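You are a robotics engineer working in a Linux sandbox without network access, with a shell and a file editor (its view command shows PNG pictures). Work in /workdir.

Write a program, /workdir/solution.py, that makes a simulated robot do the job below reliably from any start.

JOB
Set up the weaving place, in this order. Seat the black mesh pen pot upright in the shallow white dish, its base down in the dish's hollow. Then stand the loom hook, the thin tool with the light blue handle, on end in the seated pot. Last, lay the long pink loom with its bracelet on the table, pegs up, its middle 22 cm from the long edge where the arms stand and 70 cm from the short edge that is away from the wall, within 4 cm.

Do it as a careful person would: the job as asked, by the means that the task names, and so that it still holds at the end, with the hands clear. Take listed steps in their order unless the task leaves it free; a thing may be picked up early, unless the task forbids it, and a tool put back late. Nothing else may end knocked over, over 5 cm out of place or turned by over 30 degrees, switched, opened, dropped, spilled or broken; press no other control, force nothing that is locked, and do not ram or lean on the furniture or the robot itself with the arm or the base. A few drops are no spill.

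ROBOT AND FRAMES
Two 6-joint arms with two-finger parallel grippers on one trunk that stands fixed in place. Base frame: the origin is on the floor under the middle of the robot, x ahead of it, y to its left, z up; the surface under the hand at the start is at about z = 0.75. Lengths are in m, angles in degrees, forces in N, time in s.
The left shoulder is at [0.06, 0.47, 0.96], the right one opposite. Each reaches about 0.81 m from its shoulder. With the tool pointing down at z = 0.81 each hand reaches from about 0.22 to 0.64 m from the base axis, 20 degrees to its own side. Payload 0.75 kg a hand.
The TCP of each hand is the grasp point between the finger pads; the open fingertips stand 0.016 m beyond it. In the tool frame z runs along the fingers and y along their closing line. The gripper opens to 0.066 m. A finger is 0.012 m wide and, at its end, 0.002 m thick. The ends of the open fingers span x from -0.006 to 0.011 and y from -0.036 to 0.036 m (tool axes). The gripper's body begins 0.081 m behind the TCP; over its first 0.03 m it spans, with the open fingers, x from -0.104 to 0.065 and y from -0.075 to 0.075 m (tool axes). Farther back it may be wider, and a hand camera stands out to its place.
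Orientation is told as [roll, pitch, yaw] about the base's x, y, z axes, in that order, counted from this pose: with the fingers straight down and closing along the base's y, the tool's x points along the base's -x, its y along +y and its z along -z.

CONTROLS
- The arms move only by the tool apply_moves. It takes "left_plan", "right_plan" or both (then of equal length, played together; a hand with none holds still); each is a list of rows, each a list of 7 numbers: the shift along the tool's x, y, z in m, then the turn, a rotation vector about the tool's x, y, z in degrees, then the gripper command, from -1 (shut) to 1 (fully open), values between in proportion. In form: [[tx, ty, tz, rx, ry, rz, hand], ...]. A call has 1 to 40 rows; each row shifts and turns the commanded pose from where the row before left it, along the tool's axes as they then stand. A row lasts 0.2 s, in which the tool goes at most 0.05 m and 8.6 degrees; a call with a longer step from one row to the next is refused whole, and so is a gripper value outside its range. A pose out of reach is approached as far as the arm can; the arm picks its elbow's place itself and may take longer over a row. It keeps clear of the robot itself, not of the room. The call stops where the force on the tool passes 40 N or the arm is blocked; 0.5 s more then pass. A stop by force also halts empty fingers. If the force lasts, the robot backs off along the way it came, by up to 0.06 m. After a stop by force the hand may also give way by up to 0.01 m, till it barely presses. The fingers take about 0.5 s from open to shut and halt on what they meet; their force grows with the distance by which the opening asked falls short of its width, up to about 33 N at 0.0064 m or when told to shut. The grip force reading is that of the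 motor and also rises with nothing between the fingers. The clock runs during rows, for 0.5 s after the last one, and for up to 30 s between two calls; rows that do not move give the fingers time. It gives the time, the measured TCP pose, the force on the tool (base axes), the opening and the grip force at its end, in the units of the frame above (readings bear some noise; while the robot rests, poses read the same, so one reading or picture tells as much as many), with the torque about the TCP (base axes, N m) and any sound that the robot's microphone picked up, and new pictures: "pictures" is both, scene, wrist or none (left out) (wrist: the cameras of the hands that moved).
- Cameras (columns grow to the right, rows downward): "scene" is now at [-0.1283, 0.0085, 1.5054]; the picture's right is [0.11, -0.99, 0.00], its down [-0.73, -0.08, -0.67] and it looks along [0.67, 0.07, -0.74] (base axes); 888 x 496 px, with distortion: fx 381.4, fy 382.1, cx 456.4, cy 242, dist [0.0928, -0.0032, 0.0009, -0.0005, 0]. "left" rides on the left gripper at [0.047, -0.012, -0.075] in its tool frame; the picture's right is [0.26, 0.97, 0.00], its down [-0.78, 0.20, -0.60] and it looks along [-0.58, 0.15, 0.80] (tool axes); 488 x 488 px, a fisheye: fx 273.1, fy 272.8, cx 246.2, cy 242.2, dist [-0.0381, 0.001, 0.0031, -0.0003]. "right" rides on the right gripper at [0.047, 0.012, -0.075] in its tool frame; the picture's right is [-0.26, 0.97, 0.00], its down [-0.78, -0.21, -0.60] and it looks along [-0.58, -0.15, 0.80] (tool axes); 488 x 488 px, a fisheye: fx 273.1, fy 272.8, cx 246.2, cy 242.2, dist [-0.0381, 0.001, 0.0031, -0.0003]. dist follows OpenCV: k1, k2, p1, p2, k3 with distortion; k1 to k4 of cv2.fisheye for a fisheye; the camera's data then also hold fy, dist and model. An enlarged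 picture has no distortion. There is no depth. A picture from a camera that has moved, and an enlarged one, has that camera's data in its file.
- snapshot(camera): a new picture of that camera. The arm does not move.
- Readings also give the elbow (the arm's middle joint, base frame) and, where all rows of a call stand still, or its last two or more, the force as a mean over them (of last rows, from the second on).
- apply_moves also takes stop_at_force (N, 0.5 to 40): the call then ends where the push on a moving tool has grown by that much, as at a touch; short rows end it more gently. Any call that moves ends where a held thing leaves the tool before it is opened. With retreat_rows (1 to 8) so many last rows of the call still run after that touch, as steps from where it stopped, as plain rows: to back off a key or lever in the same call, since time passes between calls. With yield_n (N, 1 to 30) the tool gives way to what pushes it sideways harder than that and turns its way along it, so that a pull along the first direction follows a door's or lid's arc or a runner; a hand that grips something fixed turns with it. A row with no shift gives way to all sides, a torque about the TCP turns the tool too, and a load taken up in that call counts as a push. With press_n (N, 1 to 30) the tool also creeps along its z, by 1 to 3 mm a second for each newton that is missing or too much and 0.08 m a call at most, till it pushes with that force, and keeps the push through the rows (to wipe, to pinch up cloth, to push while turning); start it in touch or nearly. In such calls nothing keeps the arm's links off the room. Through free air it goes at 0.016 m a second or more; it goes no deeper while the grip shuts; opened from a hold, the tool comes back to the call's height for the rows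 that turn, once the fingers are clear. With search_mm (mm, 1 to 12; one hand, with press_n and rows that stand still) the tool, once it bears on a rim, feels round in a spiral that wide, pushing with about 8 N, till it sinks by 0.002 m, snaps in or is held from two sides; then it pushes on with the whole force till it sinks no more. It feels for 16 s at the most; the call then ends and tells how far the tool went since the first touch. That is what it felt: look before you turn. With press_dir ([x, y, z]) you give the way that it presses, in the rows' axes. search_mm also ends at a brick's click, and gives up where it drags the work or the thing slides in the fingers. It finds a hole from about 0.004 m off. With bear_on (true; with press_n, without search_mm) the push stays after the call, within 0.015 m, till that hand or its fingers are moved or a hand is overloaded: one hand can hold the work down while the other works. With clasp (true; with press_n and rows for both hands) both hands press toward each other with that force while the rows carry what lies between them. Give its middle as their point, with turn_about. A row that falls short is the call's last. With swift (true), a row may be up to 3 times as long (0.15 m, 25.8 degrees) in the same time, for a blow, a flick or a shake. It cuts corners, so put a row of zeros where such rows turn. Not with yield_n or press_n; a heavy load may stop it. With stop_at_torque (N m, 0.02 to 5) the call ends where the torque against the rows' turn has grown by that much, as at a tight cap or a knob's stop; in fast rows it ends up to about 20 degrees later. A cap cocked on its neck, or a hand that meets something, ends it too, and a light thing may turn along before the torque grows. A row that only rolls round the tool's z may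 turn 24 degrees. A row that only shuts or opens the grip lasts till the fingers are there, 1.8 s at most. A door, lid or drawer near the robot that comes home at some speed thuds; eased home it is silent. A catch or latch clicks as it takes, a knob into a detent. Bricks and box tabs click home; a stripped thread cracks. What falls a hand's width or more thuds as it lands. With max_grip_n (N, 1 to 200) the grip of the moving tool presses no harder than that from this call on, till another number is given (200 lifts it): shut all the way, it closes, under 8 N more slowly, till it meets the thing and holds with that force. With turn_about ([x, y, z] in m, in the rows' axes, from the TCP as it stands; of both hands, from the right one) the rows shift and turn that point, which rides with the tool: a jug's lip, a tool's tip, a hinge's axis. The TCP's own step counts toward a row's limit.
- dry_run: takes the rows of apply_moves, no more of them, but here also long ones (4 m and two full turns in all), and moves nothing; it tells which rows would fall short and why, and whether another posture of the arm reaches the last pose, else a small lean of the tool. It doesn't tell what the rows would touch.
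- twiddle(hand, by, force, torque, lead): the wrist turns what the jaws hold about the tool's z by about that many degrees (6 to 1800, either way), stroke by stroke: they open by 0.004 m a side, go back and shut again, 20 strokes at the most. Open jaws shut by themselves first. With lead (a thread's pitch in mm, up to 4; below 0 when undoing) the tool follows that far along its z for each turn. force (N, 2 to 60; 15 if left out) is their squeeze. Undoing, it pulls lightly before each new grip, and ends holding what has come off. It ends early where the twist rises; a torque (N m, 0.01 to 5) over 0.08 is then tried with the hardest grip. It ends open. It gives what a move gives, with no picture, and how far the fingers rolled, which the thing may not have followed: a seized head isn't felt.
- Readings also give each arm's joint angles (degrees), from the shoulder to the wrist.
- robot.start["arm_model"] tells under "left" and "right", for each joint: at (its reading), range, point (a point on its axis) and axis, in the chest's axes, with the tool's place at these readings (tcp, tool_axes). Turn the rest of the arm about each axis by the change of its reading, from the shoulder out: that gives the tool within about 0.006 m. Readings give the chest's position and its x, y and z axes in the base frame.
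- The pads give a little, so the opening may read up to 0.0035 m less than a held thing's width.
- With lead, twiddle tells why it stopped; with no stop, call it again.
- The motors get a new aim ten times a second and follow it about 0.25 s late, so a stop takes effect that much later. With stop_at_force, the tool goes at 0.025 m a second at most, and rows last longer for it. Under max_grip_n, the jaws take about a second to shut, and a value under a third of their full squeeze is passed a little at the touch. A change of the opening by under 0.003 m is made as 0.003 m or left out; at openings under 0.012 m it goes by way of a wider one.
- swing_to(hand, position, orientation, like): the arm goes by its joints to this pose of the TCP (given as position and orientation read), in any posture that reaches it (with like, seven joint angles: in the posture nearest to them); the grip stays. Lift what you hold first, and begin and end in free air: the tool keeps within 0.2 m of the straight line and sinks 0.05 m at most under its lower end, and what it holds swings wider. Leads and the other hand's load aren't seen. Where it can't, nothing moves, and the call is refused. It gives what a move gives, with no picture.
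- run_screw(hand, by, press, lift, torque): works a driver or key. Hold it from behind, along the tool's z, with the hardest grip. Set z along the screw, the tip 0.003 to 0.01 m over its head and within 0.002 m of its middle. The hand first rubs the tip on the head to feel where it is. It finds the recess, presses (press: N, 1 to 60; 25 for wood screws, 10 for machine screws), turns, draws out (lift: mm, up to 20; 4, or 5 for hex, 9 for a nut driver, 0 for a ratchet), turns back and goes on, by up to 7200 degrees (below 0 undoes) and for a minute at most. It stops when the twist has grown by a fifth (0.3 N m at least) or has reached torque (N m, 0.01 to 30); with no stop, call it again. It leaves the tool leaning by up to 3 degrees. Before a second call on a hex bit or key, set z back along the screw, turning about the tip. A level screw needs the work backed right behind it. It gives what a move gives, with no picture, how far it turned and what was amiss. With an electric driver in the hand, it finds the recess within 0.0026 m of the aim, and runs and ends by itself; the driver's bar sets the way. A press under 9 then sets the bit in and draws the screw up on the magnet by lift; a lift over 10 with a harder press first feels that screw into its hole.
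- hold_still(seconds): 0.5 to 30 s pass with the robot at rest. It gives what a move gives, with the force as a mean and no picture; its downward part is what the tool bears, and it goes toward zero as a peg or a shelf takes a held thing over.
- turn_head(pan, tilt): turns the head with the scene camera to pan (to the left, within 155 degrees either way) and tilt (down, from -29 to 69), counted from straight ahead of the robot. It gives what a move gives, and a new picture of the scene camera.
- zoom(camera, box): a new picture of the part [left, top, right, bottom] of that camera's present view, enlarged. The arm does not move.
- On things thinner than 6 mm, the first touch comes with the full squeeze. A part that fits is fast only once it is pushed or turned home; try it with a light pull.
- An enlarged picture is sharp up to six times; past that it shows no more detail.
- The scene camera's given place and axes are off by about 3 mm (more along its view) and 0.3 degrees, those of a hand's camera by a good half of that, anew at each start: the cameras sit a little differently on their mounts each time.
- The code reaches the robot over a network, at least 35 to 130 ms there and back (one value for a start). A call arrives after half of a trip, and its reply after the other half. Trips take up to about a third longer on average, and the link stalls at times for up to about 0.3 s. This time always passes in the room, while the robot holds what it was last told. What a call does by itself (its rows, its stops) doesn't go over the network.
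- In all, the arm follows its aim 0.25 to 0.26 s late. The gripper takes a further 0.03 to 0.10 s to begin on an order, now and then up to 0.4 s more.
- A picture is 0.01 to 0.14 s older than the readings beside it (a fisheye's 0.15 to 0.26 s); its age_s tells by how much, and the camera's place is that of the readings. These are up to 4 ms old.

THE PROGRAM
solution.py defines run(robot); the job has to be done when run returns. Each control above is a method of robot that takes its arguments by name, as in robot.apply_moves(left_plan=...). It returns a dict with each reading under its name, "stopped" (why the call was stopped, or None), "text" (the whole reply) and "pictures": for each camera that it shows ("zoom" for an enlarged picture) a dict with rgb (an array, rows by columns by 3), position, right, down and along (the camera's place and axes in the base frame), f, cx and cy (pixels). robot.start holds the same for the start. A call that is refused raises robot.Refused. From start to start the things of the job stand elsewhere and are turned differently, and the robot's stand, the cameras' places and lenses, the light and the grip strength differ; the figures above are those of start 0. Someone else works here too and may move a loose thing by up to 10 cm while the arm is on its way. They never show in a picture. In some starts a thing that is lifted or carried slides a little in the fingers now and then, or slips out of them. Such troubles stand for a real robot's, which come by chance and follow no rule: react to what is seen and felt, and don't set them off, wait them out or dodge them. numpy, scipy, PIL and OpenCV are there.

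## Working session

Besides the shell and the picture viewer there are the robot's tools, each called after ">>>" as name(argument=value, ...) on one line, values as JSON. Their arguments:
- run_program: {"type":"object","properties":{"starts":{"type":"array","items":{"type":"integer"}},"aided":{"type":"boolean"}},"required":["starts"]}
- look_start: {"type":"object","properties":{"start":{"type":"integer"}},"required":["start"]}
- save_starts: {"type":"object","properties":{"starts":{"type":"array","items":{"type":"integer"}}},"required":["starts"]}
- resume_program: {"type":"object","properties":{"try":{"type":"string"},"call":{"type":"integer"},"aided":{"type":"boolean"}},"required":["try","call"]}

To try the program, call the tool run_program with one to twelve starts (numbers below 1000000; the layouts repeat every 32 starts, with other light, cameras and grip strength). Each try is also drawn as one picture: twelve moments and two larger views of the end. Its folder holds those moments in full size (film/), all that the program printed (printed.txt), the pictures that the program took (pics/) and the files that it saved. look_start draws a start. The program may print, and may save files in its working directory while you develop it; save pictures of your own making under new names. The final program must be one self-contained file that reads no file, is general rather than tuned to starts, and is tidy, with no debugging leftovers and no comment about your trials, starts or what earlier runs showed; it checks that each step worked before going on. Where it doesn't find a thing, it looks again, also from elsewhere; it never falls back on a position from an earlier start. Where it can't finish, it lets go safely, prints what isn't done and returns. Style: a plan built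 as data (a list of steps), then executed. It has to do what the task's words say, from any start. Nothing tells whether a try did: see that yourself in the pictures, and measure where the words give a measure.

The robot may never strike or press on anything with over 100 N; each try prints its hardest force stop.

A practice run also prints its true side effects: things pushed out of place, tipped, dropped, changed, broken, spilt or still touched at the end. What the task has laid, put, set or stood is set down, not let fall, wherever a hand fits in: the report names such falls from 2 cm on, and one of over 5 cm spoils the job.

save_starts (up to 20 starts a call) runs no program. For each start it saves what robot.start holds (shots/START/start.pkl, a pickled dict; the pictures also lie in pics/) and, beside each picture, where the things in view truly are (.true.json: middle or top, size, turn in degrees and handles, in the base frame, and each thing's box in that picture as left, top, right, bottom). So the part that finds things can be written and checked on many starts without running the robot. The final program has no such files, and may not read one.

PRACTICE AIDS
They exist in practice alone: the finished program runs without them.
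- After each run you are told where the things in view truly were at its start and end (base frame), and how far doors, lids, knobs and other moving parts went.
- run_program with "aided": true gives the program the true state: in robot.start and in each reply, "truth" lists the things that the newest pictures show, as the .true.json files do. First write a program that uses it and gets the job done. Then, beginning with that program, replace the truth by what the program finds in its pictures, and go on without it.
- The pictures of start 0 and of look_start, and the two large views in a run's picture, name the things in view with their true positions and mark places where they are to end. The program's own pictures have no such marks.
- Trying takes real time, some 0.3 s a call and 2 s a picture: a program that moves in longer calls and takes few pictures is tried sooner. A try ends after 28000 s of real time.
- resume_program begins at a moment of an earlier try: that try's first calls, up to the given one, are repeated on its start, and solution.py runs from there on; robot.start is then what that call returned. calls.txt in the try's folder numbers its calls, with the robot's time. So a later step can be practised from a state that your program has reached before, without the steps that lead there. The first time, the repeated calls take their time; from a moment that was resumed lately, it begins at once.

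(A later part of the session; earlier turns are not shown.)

View /workdir/runs/013_start1/film.png

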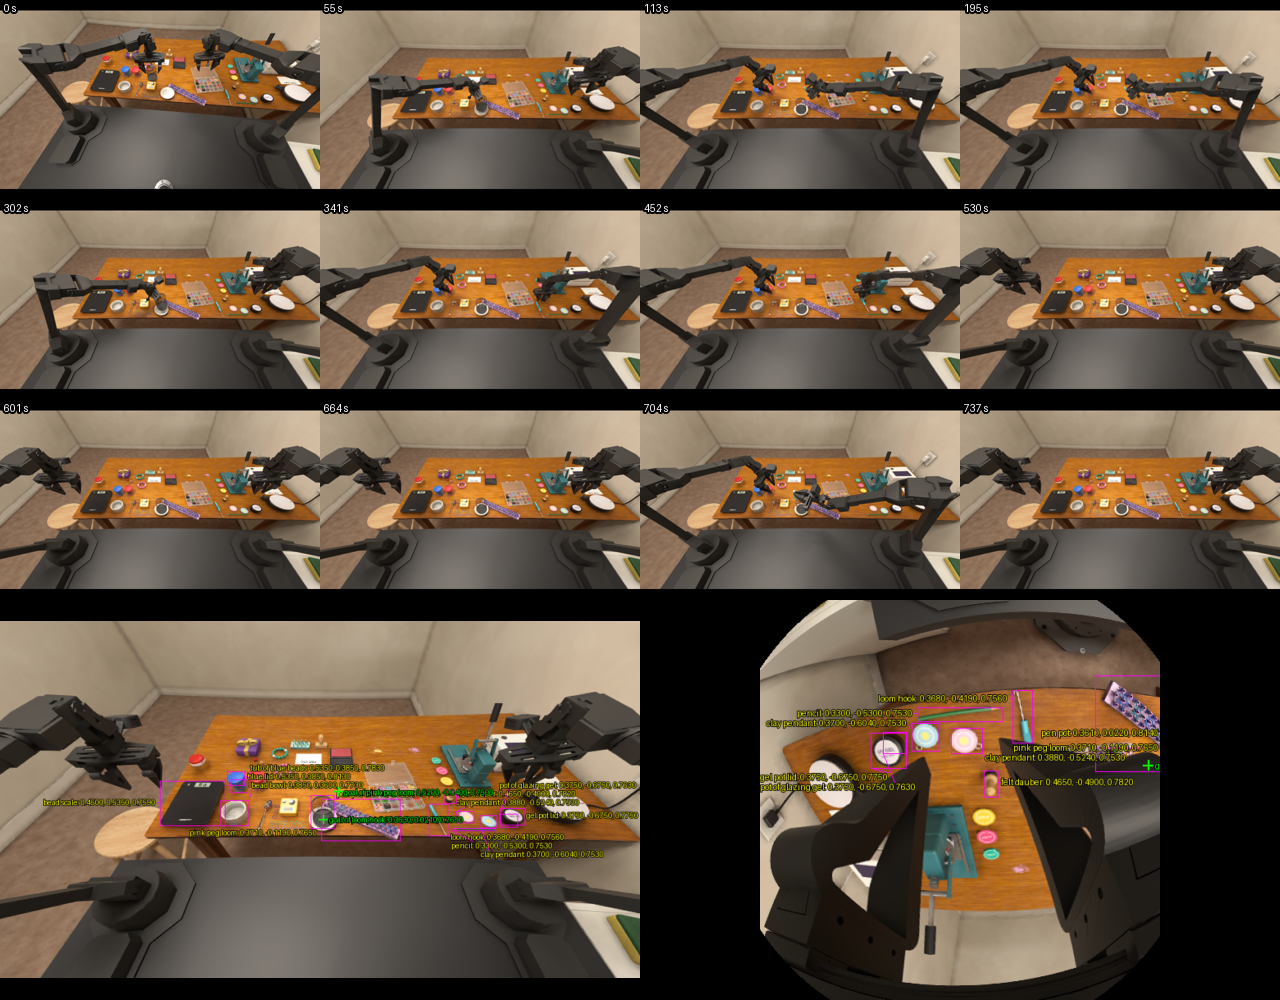

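```bash
cd /workdir && ls && wc -l src/* && cat build.sh && cat src/a_head.py src/a_zdev.py src/b_view.py
```

```text
build.sh
dev.py
pics
runs
sheet.py
shots
solution.py
src
start0
t1.py
t10.py
t11.py
t12.py
t13.py
t14.py
t15.py
t2.py
t3.py
t4.py
t5.py
t6.py
t7.py
t8.py
t9.py
v
vis.py
   79 src/a_head.py
   12 src/a_zdev.py
  171 src/b_view.py
  307 src/c_find.py
  240 src/d_arm.py
  364 src/e_job.py
   47 src/z_collect.py
 1220 total
#!/bin/bash
cd /workdir
if [ "$1" = final ]; then cat $(ls src/[a-y]_*.py | LC_ALL=C sort) | grep -v '#DEV' > solution.py; else cat $(ls src/[a-y]_*.py | LC_ALL=C sort) > solution.py; fi
python -c "import ast;ast.parse(open('/workdir/solution.py').read())" && wc -l solution.py
"""Set up the weaving place: pen pot into the dish, hook into the pot, loom to its place.

The head camera maps the table top. A hand camera's picture is matched to the wood grain of that
map, which tells where the hand truly is, so the things and the hands are measured in one frame.
"""
from collections import namedtuple
from contextlib import suppress

import cv2
import numpy as np
from scipy.optimize import least_squares
from scipy.spatial.transform import Rotation
from scipy.stats import theilslopes

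# Lengths in m, angles in degrees.
TABLE_Z, TRAVEL_Z = 0.75, 0.99
POT_RADIUS, POT_HEIGHT, POT_WALL = 0.040, 0.098, 0.003
DISH_RADIUS, DISH_HEIGHT, SEAT_HEIGHT = 0.055, 0.024, 0.015
HOOK_LENGTH, HANDLE_LENGTH, HANDLE_WIDTH = 0.143, 0.086, 0.012
LOOM_LENGTH, LOOM_WIDTH, LOOM_HEIGHT = 0.312, 0.046, 0.030
FROM_LONG_EDGE, FROM_SHORT_EDGE, LOOM_TOLERANCE = 0.22, 0.70, 0.04
FINGERTIP, FULL_OPENING = 0.018, 0.066
WORK_AREA = (0.20, 0.86, -0.66, 0.44)
UP = np.array([0.0, 0.0, 1.0])


class Trouble(Exception):
    """An attempt at a step did not work out."""


def turn(axes, *angles):
    return Rotation.from_euler(axes, angles if len(axes) > 1 else angles[0], degrees=True).as_matrix()


def heading(vector):
    return float(np.degrees(np.arctan2(vector[1], vector[0])))


def toward(angle):
    return np.array([np.cos(np.radians(angle)), np.sin(np.radians(angle)), 0.0])


def wrap(angle, period=360.0):
    return (angle + period / 2) % period - period / 2


def at_height(point, z):
    return np.array([point[0], point[1], z])


def apart(a, b):
    """Distance between two points as seen from above."""
    return float(np.hypot(a[0] - b[0], a[1] - b[1]))


def unit(vector):
    return vector / np.linalg.norm(vector, axis=-1, keepdims=True)


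def around(point, reach):
    return point[0] - reach, point[0] + reach, point[1] - reach, point[1] + reach


def grid(area, step, z):
    """Points of a level plane; rows run along x and columns along y."""
    lines = [low + step * np.arange(int((high - low) / step + 0.25)) for low, high in (area[:2], area[2:])]
    x, y = np.meshgrid(*lines, indexing="ij")
    return np.stack([x, y, np.full_like(x, z)], -1)


def plane(origin, first, firsts, second, seconds):
    """Points at given distances from an origin along two directions (rows, columns)."""
    return origin + np.asarray(firsts)[:, None, None] * first + np.asarray(seconds)[:, None] * second


def blur(image, sigma):
    return cv2.GaussianBlur(image, (0, 0), sigma)


import pickle,builtins#DEV
np.set_printoptions(suppress=True,precision=3,linewidth=200)#DEV
LEADS=[];CASES=[]#DEV
def LOG(*a):#DEV
    with open('log.txt','a') as f: builtins.print(*[np.round(x,3) if isinstance(x,(np.ndarray,float,np.floating)) else x for x in a],file=f)#DEV
def print(*a):#DEV
    LOG(*a)#DEV
    if not str(a[0]).startswith('Going'): builtins.print(*a)#DEV
def TRUTH(arm,tag,est,name=None):#DEV
    if 'truth' not in arm.robot.start or name is None or est is None: return#DEV
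    T={t['name']:t for t in arm.robot.snapshot(camera='scene')['truth']}#DEV
    if name in T: LOG('   TRUTH',tag,'est-true',(1000*(est-np.array(T[name]['centre']))).round(1),'tilt',T[name]['tilt'],'yaw',T[name]['yaw'],T[name]['foot_top_z'])#DEV
# ---------------------------------------------------------------- pictures

class View:
    """One picture with its camera."""

    def __init__(self, picture):
        self.rgb = np.ascontiguousarray(picture["rgb"], dtype=np.uint8)
        self.position = np.array(picture["position"], float)
        axes = np.array([picture["right"], picture["down"], picture["along"]], float).T
        self.axes = Rotation.from_matrix(axes).as_matrix()
        self.focal = np.array([picture["f"], picture.get("fy", picture["f"])])
        self.middle = np.array([picture["cx"], picture["cy"]])
        self.fisheye = picture.get("model") == "fisheye"
        self.dist = np.array(picture.get("dist", np.zeros(5)), float)

    def project(self, points):
        q, k = (np.asarray(points, float) - self.position) @ self.axes, self.dist
        if self.fisheye:
            r = np.hypot(q[..., 0], q[..., 1]) + 1e-12
            t = np.minimum(np.arctan2(r, q[..., 2]), 1.5)
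            s = t * t
            n = q[..., :2] * (t * (1 + s * (k[0] + s * (k[1] + s * (k[2] + s * k[3])))) / r)[..., None]
        else:
            n = q[..., :2] / np.maximum(q[..., 2:], 1e-3)
            if k.any():
                x, y = n[..., 0], n[..., 1]
                s = np.minimum(x * x + y * y, 6)
                gain = 1 + s * (k[0] + s * (k[1] + s * k[4]))
                n = np.stack([x * gain + 2 * k[2] * x * y + k[3] * (s + 2 * x * x),
                              y * gain + 2 * k[3] * x * y + k[2] * (s + 2 * y * y)], -1)
        return n * self.focal + self.middle

    def colours(self, points):
        """The colours seen at a 2-D array of points, and which of the points are in the picture."""
        pixels = self.project(points).astype(np.float32)
        seen = ((pixels >= 1) & (pixels <= np.array(self.rgb.shape[1::-1]) - 2)).all(-1)
        if self.fisheye:
            seen &= (((pixels - self.middle) / self.focal) ** 2).sum(-1) < 1.0
        return cv2.remap(self.rgb, pixels, None, cv2.INTER_LINEAR) * seen[..., None], seen


class Mosaic:
    """Pictures taken from one place; each point is read from the sharpest one that shows it."""

    def __init__(self, views):
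        self.views = sorted(views, key=lambda view: view.focal[0])
        self.position = views[0].position

    def colours(self, points):
        rgb, seen = self.views[0].colours(points)
        for view in self.views[1:]:
            more, inside = view.colours(points)
            rgb[inside] = more[inside]
            seen |= inside
        return rgb, seen


def hsv(rgb):
    return cv2.split(cv2.cvtColor(rgb, cv2.COLOR_RGB2HSV))


def is_wood(rgb):
    hue, saturation, value = hsv(blur(rgb, 1))
    return (hue >= 8) & (hue <= 21) & (saturation > 150) & (value > 35)


def wood_grain(rgb, mask):
    """The fine pattern of the wood, free of shadows and brightness."""
    weight = mask.astype(np.float32)

    def mean(image, sigma):
        return blur(image * weight, sigma) / (blur(weight, sigma) + 1e-4)

    level = np.log(rgb[..., :2].astype(np.float32).sum(-1) + 20)
    fine = mean(level, 0.8) - mean(level, 4)
    return fine / np.sqrt(mean(fine * fine, 10) + 1e-5) * weight


def shrink(mask, size):
    return cv2.erode(mask.astype(np.uint8), np.ones((size, size), np.uint8))


class TableMap:
    """The wood grain of the table as seen from above, to which hand cameras are matched."""

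    STEP = 0.001
    ROUNDS = ((24, 45, 4.0), (20, 8, 2.0), (16, 4, 1.2))  # half patch, search, tolerance (map steps)

    def __init__(self, mosaic):
        self.points = grid(WORK_AREA, self.STEP, TABLE_Z)
        rgb, _ = mosaic.colours(self.points)
        self.grain = wood_grain(rgb, shrink(is_wood(rgb), 3))

    def register(self, view, axis):
        """Correct the view's camera pose; False, and no change, if the grain does not match.

        The pose may be far off about the given axis, so several turns about it are tried.
        """
        position, axes = view.position, view.axes
        for angle in (0, 6, -6, 12, -12):
            view.position, view.axes = position, Rotation.from_rotvec(np.radians(angle) * axis).as_matrix() @ axes
            for half, search, tolerance in self.ROUNDS:
                seen, mapped = self._match(view, half, search)
                agreeing = self._fit(view, seen, mapped, tolerance) if len(seen) >= 6 else 0
                if agreeing < 6:
                    break
            turned = np.degrees(Rotation.from_matrix(view.axes @ axes.T).magnitude())
            near = turned < 18 and np.linalg.norm(view.position - position) < 0.04
            if near and agreeing >= max(20, 0.6 * len(seen)):
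                return True
        view.position, view.axes = position, axes
        return False

    def _match(self, view, half, search):
        """Where patches of the view seem to lie on the table, and where the map has them."""
        centre = (view.position[:2] + 0.05 * view.axes[:2, 2] - self.points[0, 0, :2]) / self.STEP
        low = np.maximum(centre.astype(int) - 260, 0)
        points = self.points[low[0]:low[0] + 520, low[1]:low[1] + 520]
        if min(points.shape[:2]) < 4 * half:
            return [], []
        rgb, _ = view.colours(points)
        usable = shrink(is_wood(rgb) & (unit(view.position - points)[..., 2] > 0.42), 5)
        grain = wood_grain(rgb, usable)
        padded = np.pad(self.grain, search)
        size, seen, mapped = 2 * half, [], []
        for i in range(0, grain.shape[0] - size, half):
            for j in range(0, grain.shape[1] - size, half):
                if usable[i:i + size, j:j + size].mean() < 0.6:
                    continue
                patch = grain[i:i + size, j:j + size]
                window = padded[low[0] + i:, low[1] + j:][:size + 2 * search, :size + 2 * search]
                score = cv2.matchTemplate(window, patch, cv2.TM_CCORR) / ((patch * patch).sum() + 1e-6)
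                if score.max() > 0.2:
                    seen.append(points[i + half, j + half])
                    mapped.append(seen[-1] + self.STEP * np.append(peak(score) - search, 0))
        return np.array(seen), np.array(mapped)

    def _fit(self, view, seen, mapped, tolerance):
        """Move the camera so that the patches land on their matches; how many then agree."""
        rays = seen - view.position

        def misfit(change):
            place, way = view.position + change[:3], Rotation.from_rotvec(change[3:]).apply(rays)
            return (place + way * ((TABLE_Z - place[2]) / way[:, 2:]) - mapped)[:, :2] / self.STEP

        start = misfit(np.zeros(6))
        slope = np.stack([(misfit(1e-4 * axis) - start) / 1e-4 for axis in np.eye(6)], -1)
        prior = np.diag([100.0] * 3 + [10.0] * 3)
        random, guesses = np.random.default_rng(0), []
        for _ in range(200):
            few = random.choice(len(seen), 3, replace=False)
            a = slope[few].reshape(-1, 6)
            guesses.append(-np.linalg.solve(a.T @ a + prior @ prior, a.T @ start[few].ravel()))
        guess = min(guesses, key=lambda g: np.minimum(((start + slope @ g) ** 2).sum(1), tolerance ** 2).sum())
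        change = least_squares(lambda c: np.r_[misfit(c).ravel(), 0.3 * prior @ c], guess, loss="cauchy",
                               f_scale=tolerance / 2, x_scale=[0.001] * 3 + [0.005] * 3).x
        agreeing = int((np.linalg.norm(misfit(change), axis=1) < tolerance).sum())
        view.position = view.position + change[:3]
        view.axes = Rotation.from_rotvec(change[3:]).as_matrix() @ view.axes
        return agreeing


def peak(score):
    """Row and column of the highest score, to a fraction of a step."""
    i, j = np.unravel_index(score.argmax(), score.shape)
    if not (0 < i < score.shape[0] - 1 and 0 < j < score.shape[1] - 1):
        return np.array([i, j], float)
    lines = score[i - 1:i + 2, j], score[i, j - 1:j + 2]
    return np.array([i, j]) + [0.5 * (a - c) / (a - 2 * b + c - 1e-9) for a, b, c in lines]
```

```bash
cd /workdir && cat src/c_find.py
```

```text
# ---------------------------------------------------------------- finding things

Pot = namedtuple("Pot", "foot axis")  # the middle of its underside, and the way to its rim
Bar = namedtuple("Bar", "point way")  # hook: butt and way to the tip; loom: middle and long way
Band = namedtuple("Band", "radius height half side")  # a circular edge: side +1 outer, -1 inner

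POT_BANDS = (Band(0.0405, 0.0940, 0.0030, 1), Band(0.0384, 0.0940, 0.0032, -1), Band(0.0405, 0.0052, 0.0047, 1))
DISH_BANDS = (Band(DISH_RADIUS, DISH_HEIGHT - 0.001, 0.0007, 1),)

# How firmly a fit keeps a round thing's x, y, z and its two leans at their first values.
ON_TABLE = np.array([0, 0, 1e5, 1e4, 1e4])
KNOWN_HEIGHT = np.array([0, 0, 1e5, 10, 10])
FREE = np.array([0, 0, 300, 10, 10])


def ramp(value, zero, one):
    return np.clip((value.astype(np.float32) - zero) / (one - zero), 0, 1)


def wood_level(view):
    """How bright the table is in a picture; other brightnesses are judged against it."""
    rgb = (view.views[-1] if isinstance(view, Mosaic) else view).rgb[::3, ::3]
    wood = is_wood(np.ascontiguousarray(rgb))
    return float(np.median(rgb[..., 0][wood])) if wood.sum() > 50 else 170.0


def blackness(rgb, level):
    red, blue = rgb[..., 0].astype(np.float32), rgb[..., 2]
    return ramp(np.log((red + 1.2 * np.maximum(red - blue, 0) + 4) / level), 0.1, -1.4)


def whiteness(rgb, level):
    _, saturation, value = hsv(rgb)
    green_lack = (rgb[..., 2].astype(np.float32) - rgb[..., 1]) / np.maximum(value, 1)
    return ramp(saturation, 130, 50) * ramp(value / level, 0.3, 0.6) * ramp(green_lack, 0.16, 0.08)


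def is_handle(rgb):
    hue, saturation, value = hsv(rgb)
    return (hue >= 78) & (hue <= 102) & (saturation > 60) & (value > 35)


def is_loom(rgb):
    green, blue = rgb[..., 1].astype(np.float32), rgb[..., 2].astype(np.float32)
    return (blue > 1.1 * green + 3) & (blue > 0.5 * rgb[..., 0]) & (hsv(rgb)[1] > 35)


def ring_means(view, area, z, quality, rings, step=0.002):
    """For each place in the area, the mean quality in rings around it, at the height z."""
    pad = int(max(outer for _, outer in rings) / step) + 1
    points = grid(np.add(area, np.array([-1, 1, -1, 1]) * pad * step), step, z)
    rgb, seen = view.colours(points)
    seen = seen.astype(np.float32)
    value = quality(rgb, wood_level(view)) * seen
    radius, means = step * np.hypot(*np.mgrid[-pad:pad + 1, -pad:pad + 1]), []
    for inner, outer in rings:
        kernel = ramp(np.abs(radius - (inner + outer) / 2), (outer - inner + step) / 2, (outer - inner - step) / 2)
        kernel /= kernel.sum()
        mean = cv2.filter2D(value, -1, kernel) / np.maximum(cv2.filter2D(seen, -1, kernel), 0.5)
        means.append(mean[pad:-pad, pad:-pad])
    return points[pad:-pad, pad:-pad], means


def best_places(points, score, count):
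    score = score.copy()
    for _ in range(count):
        place = points.reshape(-1, 3)[score.argmax()]
        yield place, score.max()
        score[np.linalg.norm(points - place, axis=-1) < 0.025] = -np.inf


def fit_round(views, bands, quality, foot, axis, stiffness, reaches=(0.006, 0.003, 0.0015)):
    """Fit a round thing's circular edges to pictures.

    The stiffness holds the foot's x, y, z and the axis to their first values. Gives the foot, the
    axis and, for each picture and band, the part of the edge that was found.
    """
    angles = np.radians(np.arange(0, 360, 5.0))[:, None]
    east = unit(np.cross([0.1, 1, 0], axis))
    north, levels = np.cross(axis, east), [wood_level(view) for view in views]

    def edge(change, band, eye):
        tip = Rotation.from_rotvec(change[3] * east + change[4] * north)
        up, out = tip.apply(axis), tip.apply(np.cos(angles) * east + np.sin(angles) * north)
        points, tangent = foot + change[:3] + band.height * up + band.radius * out, np.cross(up, out)
        normal = unit(np.cross(tangent, points - eye))
        normal *= band.side * np.sign((normal * out).sum(1, keepdims=True))
        return points + band.half * np.sign(normal @ up)[:, None] * up, normal, tangent

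    change, step, half = np.zeros(5), 0.00025, 6
    for reach in reaches:
        offsets, found = np.arange(-reach - half * step, reach + (half + 0.5) * step, step), []
        for view, level in zip(views, levels):
            for band in bands:
                points, normal, tangent = edge(change, band, view.position)
                line = points[:, None] + offsets[:, None] * normal[:, None]
                samples = [view.colours(line + along * tangent[:, None]) for along in (-0.0012, 0, 0.0012)]
                profile = np.mean([quality(rgb, level) for rgb, _ in samples], axis=0)
                fall = cv2.filter2D(profile, -1, -np.sin(np.linspace(-np.pi, np.pi, 2 * half + 1))[None] / 3.73)
                fall = fall[:, half:-half]
                strong = (fall.max(1) > 0.2) & samples[1][1].all(1)
                found.append((band, view.position, line[np.arange(len(line)), half + fall.argmax(1)], normal, strong))

        def gaps(c):
            return [1000 * ((edge(c, band, eye)[0] - spots) * normal).sum(1)[strong]
                    for band, eye, spots, normal, strong in found]

        change = least_squares(lambda c: np.concatenate(gaps(c) + [c * stiffness]), change, loss="cauchy",
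                               f_scale=200 * reach, x_scale=[0.001] * 3 + [0.01] * 2, max_nfev=25).x
    parts = np.reshape([(np.abs(gap) < 0.8).sum() / len(angles) for gap in gaps(change)], (len(views), -1))
    return foot + change[:3], Rotation.from_rotvec(change[3] * east + change[4] * north).apply(axis), parts


def find_dish(view, area=WORK_AREA):
    """The middle of the dish's underside."""
    points, (rim, beyond) = ring_means(view, area, TABLE_Z + DISH_HEIGHT, whiteness, ((0.046, 0.053), (0.058, 0.064)))
    fits = [fit_round([view], DISH_BANDS, whiteness, at_height(place, TABLE_Z), UP, ON_TABLE)
            for place, score in best_places(points, rim - beyond, 3) if score > 0.25]
    LOG('   dish fits',[f[2].max().round(2) for f in fits])#DEV
    fits = [fit for fit in fits if fit[2].max() > 0.35]
    return max(fits, key=lambda fit: fit[2].max())[0] if fits else None


def trace_pot(views, guesses, stiffness, least=0.33):
    """The pot near one of some poses: the fit that explains most of its edges."""
    fits = [fit_round(views, POT_BANDS, blackness, *guess, stiffness, (0.008, 0.005, 0.003, 0.0015))
            for guess in guesses]
    foot, axis, parts = max(fits, key=lambda fit: fit[2].sum())
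    LOG('   trace_pot',np.array([f[2].sum() for f in fits]).round(1),parts.ravel().round(2),(1000*(foot-guesses[0].foot)).round(1),np.degrees(axis[:2]).round(1))#DEV
    return Pot(foot, axis) if parts.mean() > least and axis[2] > 0.85 else None


def find_pot(view, dish):
    """The pot, if it stands about upright on the table or on the dish."""
    guesses = []
    for area, floor in ((WORK_AREA, TABLE_Z), (around(dish, DISH_RADIUS), TABLE_Z + SEAT_HEIGHT)):
        points, (inside, rim, outside) = ring_means(view, area, floor + POT_HEIGHT - 0.003, blackness,
                                                    ((0.028, 0.033), (0.037, 0.040), (0.044, 0.049)))
        _, (base, beyond) = ring_means(view, area, floor + 0.004, blackness, ((0.030, 0.038), (0.044, 0.052)))
        score = rim - (inside + outside) / 2 + 0.5 * cv2.dilate(base - beyond, np.ones((9, 9), np.uint8))
        guesses += [Pot(at_height(place, floor), UP) for place, _ in best_places(points, score, 2)]
    return trace_pot([view], guesses, KNOWN_HEIGHT)


def long_axis(points):
    """Middle, way, length and width of a set of points that fills a strip."""
    middle = points.mean(0)
    _, spread, ways = np.linalg.svd(points - middle, full_matrices=False)
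    low, high = np.percentile((points - middle) @ ways[0], [0.5, 99.5])
    return middle + ways[0] * (low + high) / 2, ways[0], (high - low) / 0.99, spread[1] * np.sqrt(12 / len(points))


def handles(view, points):
    """The light blue strips that a picture shows on a plane of points, longest first."""
    mask = cv2.morphologyEx(is_handle(view.colours(points)[0]).astype(np.uint8), cv2.MORPH_OPEN, np.ones((4, 4)))
    count, labels, stats, _ = cv2.connectedComponentsWithStats(cv2.morphologyEx(mask, cv2.MORPH_CLOSE, np.ones((4, 4))))
    strips = [long_axis(points[labels == k]) for k in range(1, count) if stats[k, cv2.CC_STAT_AREA] > 200]
    return sorted((strip for strip in strips if 0.007 < strip[3] < 0.02), key=lambda strip: -strip[2])


def find_hook(view):
    """The hook lying on the table. Its tip is at the end that the shaft and the dark grip are nearer to."""
    for middle, way, length, _ in handles(view, grid(WORK_AREA, 0.001, TABLE_Z + HANDLE_WIDTH / 2)):
        if not 0.9 < length / HANDLE_LENGTH < 1.25:
            continue

        def tipward(way):
            side = np.cross(UP, way)
            shaft = view.colours(plane(middle, side, np.linspace(-0.006, 0.006, 25), way, np.linspace(0.05, 0.085, 40)))
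            grip = view.colours(plane(middle, side, np.linspace(-0.004, 0.004, 9), way, np.linspace(0.008, 0.02, 20)))
            across = np.median(hsv(shaft[0])[1], axis=1)
            paler = min(across[:4].mean(), across[-4:].mean()) - across[7:-7].min()
            return np.clip(paler / 80, 0, 1) - 4 * np.log(hsv(grip[0])[2].mean() + 1)

        LOG('   hook votes',tipward(way),tipward(-way),length)#DEV
        way = max(way, -way, key=tipward)
        return Bar(middle - way * HANDLE_LENGTH / 2, way)
    return None


def trace_hook(views, hook):
    """The hook near a given pose, wherever it is held or lies: the handle that two cameras agree on.

    Each line of sight that shows light blue has to meet the handle; hidden parts don't matter.
    """
    middle, span, radius = hook.point + hook.way * HANDLE_LENGTH / 2, np.arange(-0.12, 0.12, 0.0007), HANDLE_WIDTH / 2
    sights = []
    for view in views:
        ahead = unit(middle - view.position)
        across = unit(np.cross(ahead, [0.01, 0, 1]))
        points = plane(middle, across, span, np.cross(ahead, across), span)
        mask = cv2.morphologyEx(is_handle(view.colours(points)[0]).astype(np.uint8), cv2.MORPH_OPEN, np.ones((6, 6)))
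        sights.append((view.position, unit(points[::2, ::2][mask[::2, ::2] > 0] - view.position)))

    def passes(change):
        """For each camera: by how many mm its lines miss the handle, and where along it they pass."""
        way = unit(hook.way + change[3:])
        for eye, rays in sights:
            normals, offset = np.cross(way, rays), eye - middle - change[:3]
            sine = np.linalg.norm(normals, axis=1) + 1e-6
            along = (np.cross(offset, rays) * normals).sum(1) / sine ** 2
            beside = np.abs(normals @ offset) / sine - 0.75 * radius
            beyond = (np.abs(along) - HANDLE_LENGTH / 2) * sine - radius * np.abs(rays @ way)
            yield 1000 * np.hypot(np.maximum(beside, 0), np.maximum(beyond, 0)), along

    change, stiffness = np.zeros(6), np.array([100, 100, 100, 3, 3, 3])
    for scale in (12, 4, 1.5):
        change = least_squares(lambda c: np.concatenate([miss for miss, _ in passes(c)] + [c * stiffness]), change,
                               loss="cauchy", f_scale=scale, x_scale=1 / stiffness, max_nfev=40).x
    fits = list(passes(change))
    way, middle = unit(hook.way + change[3:]), middle + change[:3]
    LOG('   trace_hook',[((m<2.5).sum(),(m<12).sum(),len(m),round(1000*np.ptp(a[m<2.5])) if (m<2.5).any() else 0) for m,a in fits].__repr__().replace('np.int64',''),1000*change[:3],np.degrees(change[3:]))#DEV
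    if any((miss < 2.5).sum() < max(40, 0.85 * (miss < 12).sum()) for miss, _ in fits) or middle[2] < TABLE_Z:
        return None
    if np.ptp(np.concatenate([along[miss < 2.5] for miss, along in fits])) < 0.85 * HANDLE_LENGTH:
        return None
    return Bar(middle - way * HANDLE_LENGTH / 2, way)


def find_standing_hook(view, pot):
    """The hook standing in the pot: of all ways it can lean on the rim, the one that fits its handle."""
    feet = np.array([pot.foot + 0.004 * pot.axis + reach * toward(angle)
                     for reach in (0.006, 0.015, 0.024, 0.033) for angle in range(0, 360, 15)])
    rests = np.array([pot.foot + POT_HEIGHT * pot.axis + 0.031 * toward(angle) for angle in range(0, 360, 5)])
    ways = unit(rests[:, None] - feet).reshape(-1, 3)
    feet = np.tile(feet, (len(rests), 1))
    points = feet[:, None] + np.linspace(HOOK_LENGTH - HANDLE_LENGTH, HOOK_LENGTH, 20)[:, None] * ways[:, None]
    cover = is_handle(view.colours(points)[0]).mean(1)
    best = cover.argmax()
    LOG('   standing cover',cover[best],feet[best]-pot.foot,ways[best])#DEV
    return Bar(points[best, -1], -ways[best]) if cover[best] > 0.6 else None


def trace_loom(view, loom):
    """The loom near a given pose, by the middle line of its outline against the wood."""
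    along, across, side = np.arange(-200, 201) / 1000, np.arange(-45, 46) / 1000, np.cross(UP, loom.way)
    rgb, _ = view.colours(plane(at_height(loom.point, TABLE_Z + 0.013), loom.way, along, side, across))
    solid = cv2.morphologyEx((~is_wood(rgb)).astype(np.uint8), cv2.MORPH_CLOSE, np.ones((25, 3)))
    width, pink, within = solid.sum(1), is_loom(rgb).sum(1) > 20, np.abs(along) < LOOM_LENGTH / 2 - 0.012
    clean = within & pink & (width > 40) & (width < 68) & ~solid[:, [0, -1]].any(1)
    LOG('   trace_loom',clean.sum(),(within & (width < 20)).sum(),(pink & (np.abs(along) > 0.19)).sum())#DEV
    if clean.sum() < 30 or (within & (width < 20)).sum() > 5 or (pink & (np.abs(along) > 0.19)).sum() > 5:
        return None
    slope, offset = theilslopes((solid @ across)[clean] / width[clean], along[clean], method="joint")[:2]
    return Bar(loom.point + offset * side, unit(loom.way + slope * side))


def find_loom(view):
    """The loom lying on the table."""
    step = 0.003
    points = grid(WORK_AREA, step, TABLE_Z + 0.013)
    mask = cv2.morphologyEx(is_loom(view.colours(points)[0]).astype(np.uint8), cv2.MORPH_CLOSE, np.ones((4, 4)))
    mask, reach = blur(mask.astype(np.float32), 1.5), int(LOOM_LENGTH / 2 / step) + 2
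    offsets, guesses = step * np.moveaxis(np.mgrid[-reach:reach + 1, -reach:reach + 1], 0, -1), []
    for angle in range(0, 180, 3):
        along, across = np.abs(offsets @ toward(angle)[:2]), np.abs(offsets @ toward(angle + 90)[:2])
        kernel = ((along < LOOM_LENGTH / 2) & (across < LOOM_WIDTH / 2)).astype(np.float32)
        cover = cv2.filter2D(mask, -1, kernel / kernel.sum(), borderType=cv2.BORDER_CONSTANT)
        guesses.append((cover.max(), angle, cover.argmax()))
    cover, angle, index = max(guesses)
    if cover < 0.7:
        return None
    loom = Bar(at_height(points.reshape(-1, 3)[index], TABLE_Z), toward(angle))
    return trace_loom(view, loom) or loom


def table_edge(view, start, inward, along):
    """A point on a straight edge of the table and its inward normal, searched from outside."""
    depth = np.arange(0, 0.45, 0.001)
    lines = start + along[:, None, None] * np.cross(UP, inward) + depth[:, None] * inward
    rgb, _ = view.colours(lines)
    rgb = cv2.blur(rgb, (1, 3))
    top = is_wood(rgb) * ramp(rgb[..., 0] / wood_level(view), 0.25, 0.55)
    rise = cv2.filter2D(top, -1, np.r_[-np.ones(8), 0, np.ones(8)][None] / 8)
    crest = (rise > 0.5) & (rise == cv2.dilate(rise, np.ones((1, 15), np.uint8)))
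    spots = lines[crest]
    if len(spots) < len(along) / 3:
        return None
    # The edge is the outermost long straight line along which the wood begins.
    found = []
    for angle in np.arange(-12, 12.1, 0.5):
        normal = turn("Z", angle) @ inward
        level = np.sort(spots @ normal)
        votes = np.searchsorted(level, level + 0.003) - np.searchsorted(level, level - 0.003)
        found.append((votes.max(), angle, level[votes.argmax()]))
    votes, angle, level = max(found)
    if votes < len(along) / 3:
        return None
    middle, way, _, _ = long_axis(spots[np.abs(spots @ (turn("Z", angle) @ inward) - level) < 0.004])
    normal = np.cross(UP, way)
    return middle, normal * np.sign(normal @ inward)


def find_loom_place(view):
    """Where the loom's middle belongs. The wall is at the robot's right."""
    long_edge = table_edge(view, np.array([0.18, 0, TABLE_Z]), toward(0), np.arange(-0.5, 0.55, 0.004))
    if long_edge is None:
        return None
    corner_side = np.array([long_edge[0][0], 0.9, TABLE_Z])
    short_edge = table_edge(view, corner_side, toward(-90), np.arange(0.03, 0.55, 0.004))
    if short_edge is None:
        return None
    normals = np.array([long_edge[1][:2], short_edge[1][:2]])
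    levels = [long_edge[0] @ long_edge[1] + FROM_LONG_EDGE, short_edge[0] @ short_edge[1] + FROM_SHORT_EDGE]
    return at_height(np.linalg.solve(normals, levels), TABLE_Z)
```

```bash
cd /workdir && cat src/d_arm.py
```

```text
# ---------------------------------------------------------------- arms

class Arm:
    """One arm, commanded by where its tool is truly to be.

    A posture is (waist, shoulder, elbow, pitch, side, roll). A stance is the tool's (tilt, side,
    roll) relative to the arm's upright plane: tilt 0 points down and 90 straight outward. With
    side 0 the forearm does not turn, and the wrist may pass through its stretched position.
    """

    DOWN = np.diag([-1.0, 1.0, -1.0])
    ROLL_LIMIT = 170

    def __init__(self, robot, side):
        self.robot, self.side = robot, side
        self.sign = 1 if side == "right" else -1
        model = robot.start["arm_model"][side]
        shoulder, elbow, wrist = (np.array(model["point"][k]) for k in (1, 3, 5))
        self.shoulder = shoulder + robot.start["chest position"]
        self.links = np.linalg.norm([elbow - shoulder, wrist - elbow, model["tcp"] - wrist], axis=1)
        self.shift, self.twist = np.zeros(3), np.eye(3)  # the true pose against the read one
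        self.grip, self.way_back = 1.0, []  # way_back: poses that return what it holds
        self.reply = robot.start
        self.command = self.aim = self.read_posture()

    # Kinematics, in terms of the readings.

    def forward(self, posture):
        waist, shoulder, elbow, pitch, side, roll = posture
        upper, fore = np.radians([shoulder, shoulder + elbow])
        out, up = self.links[:2] @ np.array([[np.sin(upper), np.cos(upper)], [np.sin(fore), np.cos(fore)]])
        axes = turn("ZYX", waist, shoulder + elbow + pitch, side) @ turn("Z", roll)
        return self.shoulder + out * toward(waist) + up * UP + self.links[2] * axes[:, 2], axes

    def _wrist(self, position, stance):
        """The waist angle, and how far out and up from the shoulder the wrist lies."""
        tilt, side = np.radians(stance[:2])
        way, hand = position - self.shoulder, self.links[2]
        flat, aside = np.hypot(*way[:2]), -hand * np.sin(side)
        waist = heading(way) - np.degrees(np.arcsin(np.clip(aside / flat, -1, 1)))
        out = np.sqrt(max(flat ** 2 - aside ** 2, 0)) - hand * np.cos(side) * np.sin(tilt)
        return waist, out, way[2] + hand * np.cos(side) * np.cos(tilt)

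    def stretch(self, position, stance):
        """The wrist's distance from the shoulder, as a part of the arm's length."""
        return np.hypot(*self._wrist(position, stance)[1:]) / self.links[:2].sum()

    def inverse(self, position, stance):
        if not 0.25 < self.stretch(position, stance) < 0.995:
            raise Trouble(f"a place is out of the {self.side} arm's reach")
        waist, out, up = self._wrist(position, stance)
        (a, b), c = self.links[:2], np.hypot(out, up)
        upper = np.degrees(np.arctan2(out, up) - np.arccos((a * a + c * c - b * b) / (2 * a * c)))
        elbow = 180 - np.degrees(np.arccos((a * a + b * b - c * c) / (2 * a * b)))
        return np.array([waist, upper, elbow, 180 - stance[0] - upper - elbow, stance[1], stance[2]])

    @staticmethod
    def stance_in(posture):
        return np.array([180 - posture[1:4].sum(), posture[4], posture[5]])

    @staticmethod
    def _stance_of(waist, axes):
        pitch, side, roll = Rotation.from_matrix(turn("Z", -waist) @ axes).as_euler("YXZ", degrees=True)
        return np.array([wrap(180 - pitch), side, roll])

    def read_pose(self):
        angles = self.reply[self.side + "_orientation"]
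        return np.array(self.reply[self.side + "_position"]), turn("xyz", *angles) @ self.DOWN

    def read_posture(self):
        position, axes = self.read_pose()
        waist = heading(position - self.links[2] * axes[:, 2] - self.shoulder)
        return self.inverse(position, self._stance_of(waist, axes))

    # The true pose.

    def true_axes(self, position, stance):
        waist = self._wrist(position, stance)[0]
        return turn("ZYX", waist, 180 - stance[0], stance[1]) @ self.twist @ turn("Z", stance[2])

    def _offset(self, position):
        return turn("Z", heading(position - self.shoulder)) @ self.shift

    @property
    def position(self):
        position = self.read_pose()[0]
        return position + self._offset(position)

    @property
    def stance(self):
        return self.stance_in(self.read_posture())

    @property
    def axes(self):
        return self.true_axes(self.read_pose()[0], self.stance)

    @property
    def opening(self):
        return self.reply[self.side + "_opening"]

    @property
    def holding(self):
        return self.grip == -1 and self.opening > 0.001

    def stance_for(self, position, axes):
        """The stance that gives the tool these true axes at this position, as far as the roll can."""
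        stance = np.zeros(3)
        for _ in range(6):
            roll = turn("Z", stance[2])
            stance = self._stance_of(self._wrist(position, stance)[0], axes @ roll.T @ self.twist.T @ roll)
        nearest = self.aim[5] + wrap(stance[2] - self.aim[5])
        stance[2] = np.clip(nearest if abs(nearest) < 185 else stance[2], -self.ROLL_LIMIT, self.ROLL_LIMIT)
        return stance

    def pose_placing(self, held, wanted):
        """The pose, with side 0, that brings a point and a direction of the tool's frame to the wanted ones."""
        position, stance = wanted[0], np.array([45.0, 0, 0])
        for _ in range(4):
            stance[::2] = least_squares(lambda x: self.true_axes(position, (x[0], 0, x[1])) @ held[1] - wanted[1],
                                        stance[::2]).x
            position = wanted[0] - self.true_axes(position, stance) @ held[0]
        return position, stance

    def to_tool(self, thing):
        return type(thing)(self.axes.T @ (thing[0] - self.position), self.axes.T @ thing[1])

    def from_tool(self, thing):
        return type(thing)(self.position + self.axes @ thing[0], self.axes @ thing[1])

    def look(self, table):
        """A picture of the hand camera; its match with the table's map renews the true pose."""
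        self.play([self.command], pictures="wrist")
        view = View(self.reply["pictures"][self.side])
        position, axes = self.read_pose()
        mount, mount_axes = axes.T @ (view.position - position), axes.T @ view.axes
        view.position, view.axes = self.position + self.axes @ mount, self.axes @ mount_axes
        view.matched = table.register(view, self.axes[:, 2])
        LOG('   look',self.side,view.matched,1000*self.shift,Rotation.from_matrix(self.twist).as_rotvec(degrees=True))#DEV
        if view.matched:
            true = view.axes @ mount_axes.T
            roll = turn("Z", self.stance[2])
            self.twist = roll @ axes.T @ true @ roll.T
            self.shift = turn("Z", -heading(position - self.shoulder)) @ (view.position - true @ mount - position)
        return view

    # Motion.

    def play(self, postures, pictures="none", **options):
        """Send rows that pass through these postures."""
        rows, last = [], self.command
        position, axes = self.forward(last)
        for goal in postures:
            end, end_axes = self.forward(goal)
            angle = np.degrees(Rotation.from_matrix(axes.T @ end_axes).magnitude())
            count = int(max(np.linalg.norm(end - position) / 0.045, angle / 8)) + 1
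            for posture in np.linspace(last, goal, count + 1)[1:]:
                end, end_axes = self.forward(posture)
                spin = Rotation.from_matrix(axes.T @ end_axes).as_rotvec(degrees=True)
                rows.append([float(v) for v in (*axes.T @ (end - position), *spin, self.grip)])
                position, axes = end, end_axes
            last = goal
        for first in range(0, len(rows), 40):
            self.reply = self.robot.apply_moves(**{self.side + "_plan": rows[first:first + 40]},
                                                pictures=pictures, **options)
            if self.reply["stopped"] or "out of reach" in self.reply["text"]:
                self.command = self.read_posture()
                LOG('   STOP',[(k,v) for k,v in self.reply.items() if k.startswith(self.side) or k in ('time','stopped')],self.reply['text'].split(chr(10))[-2:])#DEV
                raise Trouble(f"the {self.side} arm stopped: {self.reply['stopped'] or 'out of reach'}")
        self.command = last

    def _leads(self, posture):
        """How far the command runs ahead of each joint as it falls and as it rises, due to friction."""
        position, axes = self.forward(posture)
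        out = apart(position - 0.8 * self.links[2] * axes[:, 2], self.shoulder)
        return np.array([[-0.15, 0.39 - 6.0 * out, -0.87, -0.25, 0, -0.2], [0.15, 0.3 - 1.2 * out, 0, 0.25, 0, 0.2]])

    def move(self, position, stance=None, speed=0.12):
        """Go straight to a true position, allowing for each joint's friction, and come to rest."""
        here = self.read_posture()
        here[4] = self.aim[4]
        start, start_stance = self.forward(here)[0], self.stance_in(here)
        stance = self.stance_in(self.aim) if stance is None else np.array(stance, float)
        end = position - self._offset(position)
        self.aim = self.inverse(end, stance)
        count = int(np.ceil(max(np.linalg.norm(end - start) / (0.2 * speed), 1,
                                np.abs(stance - start_stance).sum() / 6, np.abs(self.aim - here)[:4].max() / 5)))
        lead, run, postures = (self.command - here) * [1, 1, 1, 1, 0, 1], np.zeros(6), []
        for part in np.linspace(0, 1, count + 1)[1:]:
            posture = self.inverse(start + part * (end - start), start_stance + part * (stance - start_stance))
            step, here = posture - here, posture
            run = np.where(step * run > 0, run + step, step)
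            lead = lead + (np.choose(run > 0, self._leads(posture)) - lead) * np.minimum(np.abs(run) / 0.15, 1)
            postures.append(posture + lead)
        self.play(postures + [postures[-1]] * 2)
        LEADS.append((self.side,self.aim,run,speed,self.command-self.read_posture()))#DEV
        LOG('   move',self.reply['time'],self.side,position,stance.round(1),'err',(1000*(self.position-position)).round(1),(self.stance-stance).round(1),'open',self.opening)#DEV

    def carry(self, position, stance, speed=0.12):
        """Move with something in the fingers, and note the pose for the way back."""
        self.move(position, stance, speed)
        self.way_back.append((position, stance))

    def feel_table(self, position, stance):
        """Touch the table with the fingertips, then hold them just clear of it."""
        self.move(position - 0.002 * UP, stance, speed=0.03)
        touched = self.position[2]
        LOG('   touched',1000*(touched-position[2]),self.reply.get(self.side+'_mean force'))#DEV
        for _ in range(3):
            self.move(at_height(position, touched + 0.002))
            if 0.0005 < self.position[2] - touched < 0.0035:
                break

    def swing(self, position, stance):
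        """Go by the joints to a pose in free air; this also fixes the commanded pose anew."""
        posture = self.inverse(np.array(position, float), stance)
        position, axes = self.forward(posture)
        waist, shoulder, elbow, pitch, _, roll = posture
        self.reply = self.robot.swing_to(
            hand=self.side, position=position.tolist(),
            orientation=Rotation.from_matrix(axes @ self.DOWN).as_euler("xyz", degrees=True).tolist(),
            like=[float(v) for v in (self.sign * waist, shoulder - 11, 0, elbow + 11, 0, pitch, self.sign * roll)])
        self.command = self.aim = posture

    def set_opening(self, width):
        self.grip = float(np.clip(2 * width / FULL_OPENING - 1, -1, 1))
        self.play([self.command] * 4)

    def rise(self, z):
        """Go up to this height, drawing in toward the shoulder if the reach demands it."""
        position, stance = at_height(self.position, z), self.stance_in(self.aim)
        while self.stretch(position, stance) > 0.9:
            position -= 0.01 * toward(heading(position - self.shoulder))
        if self.position[2] < z:
            self.move(position)

    def park(self):
        self.rise(TRAVEL_Z)
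        self.swing(self.shoulder + [0.22, 0, 0.1], (0, 0, 0))
```

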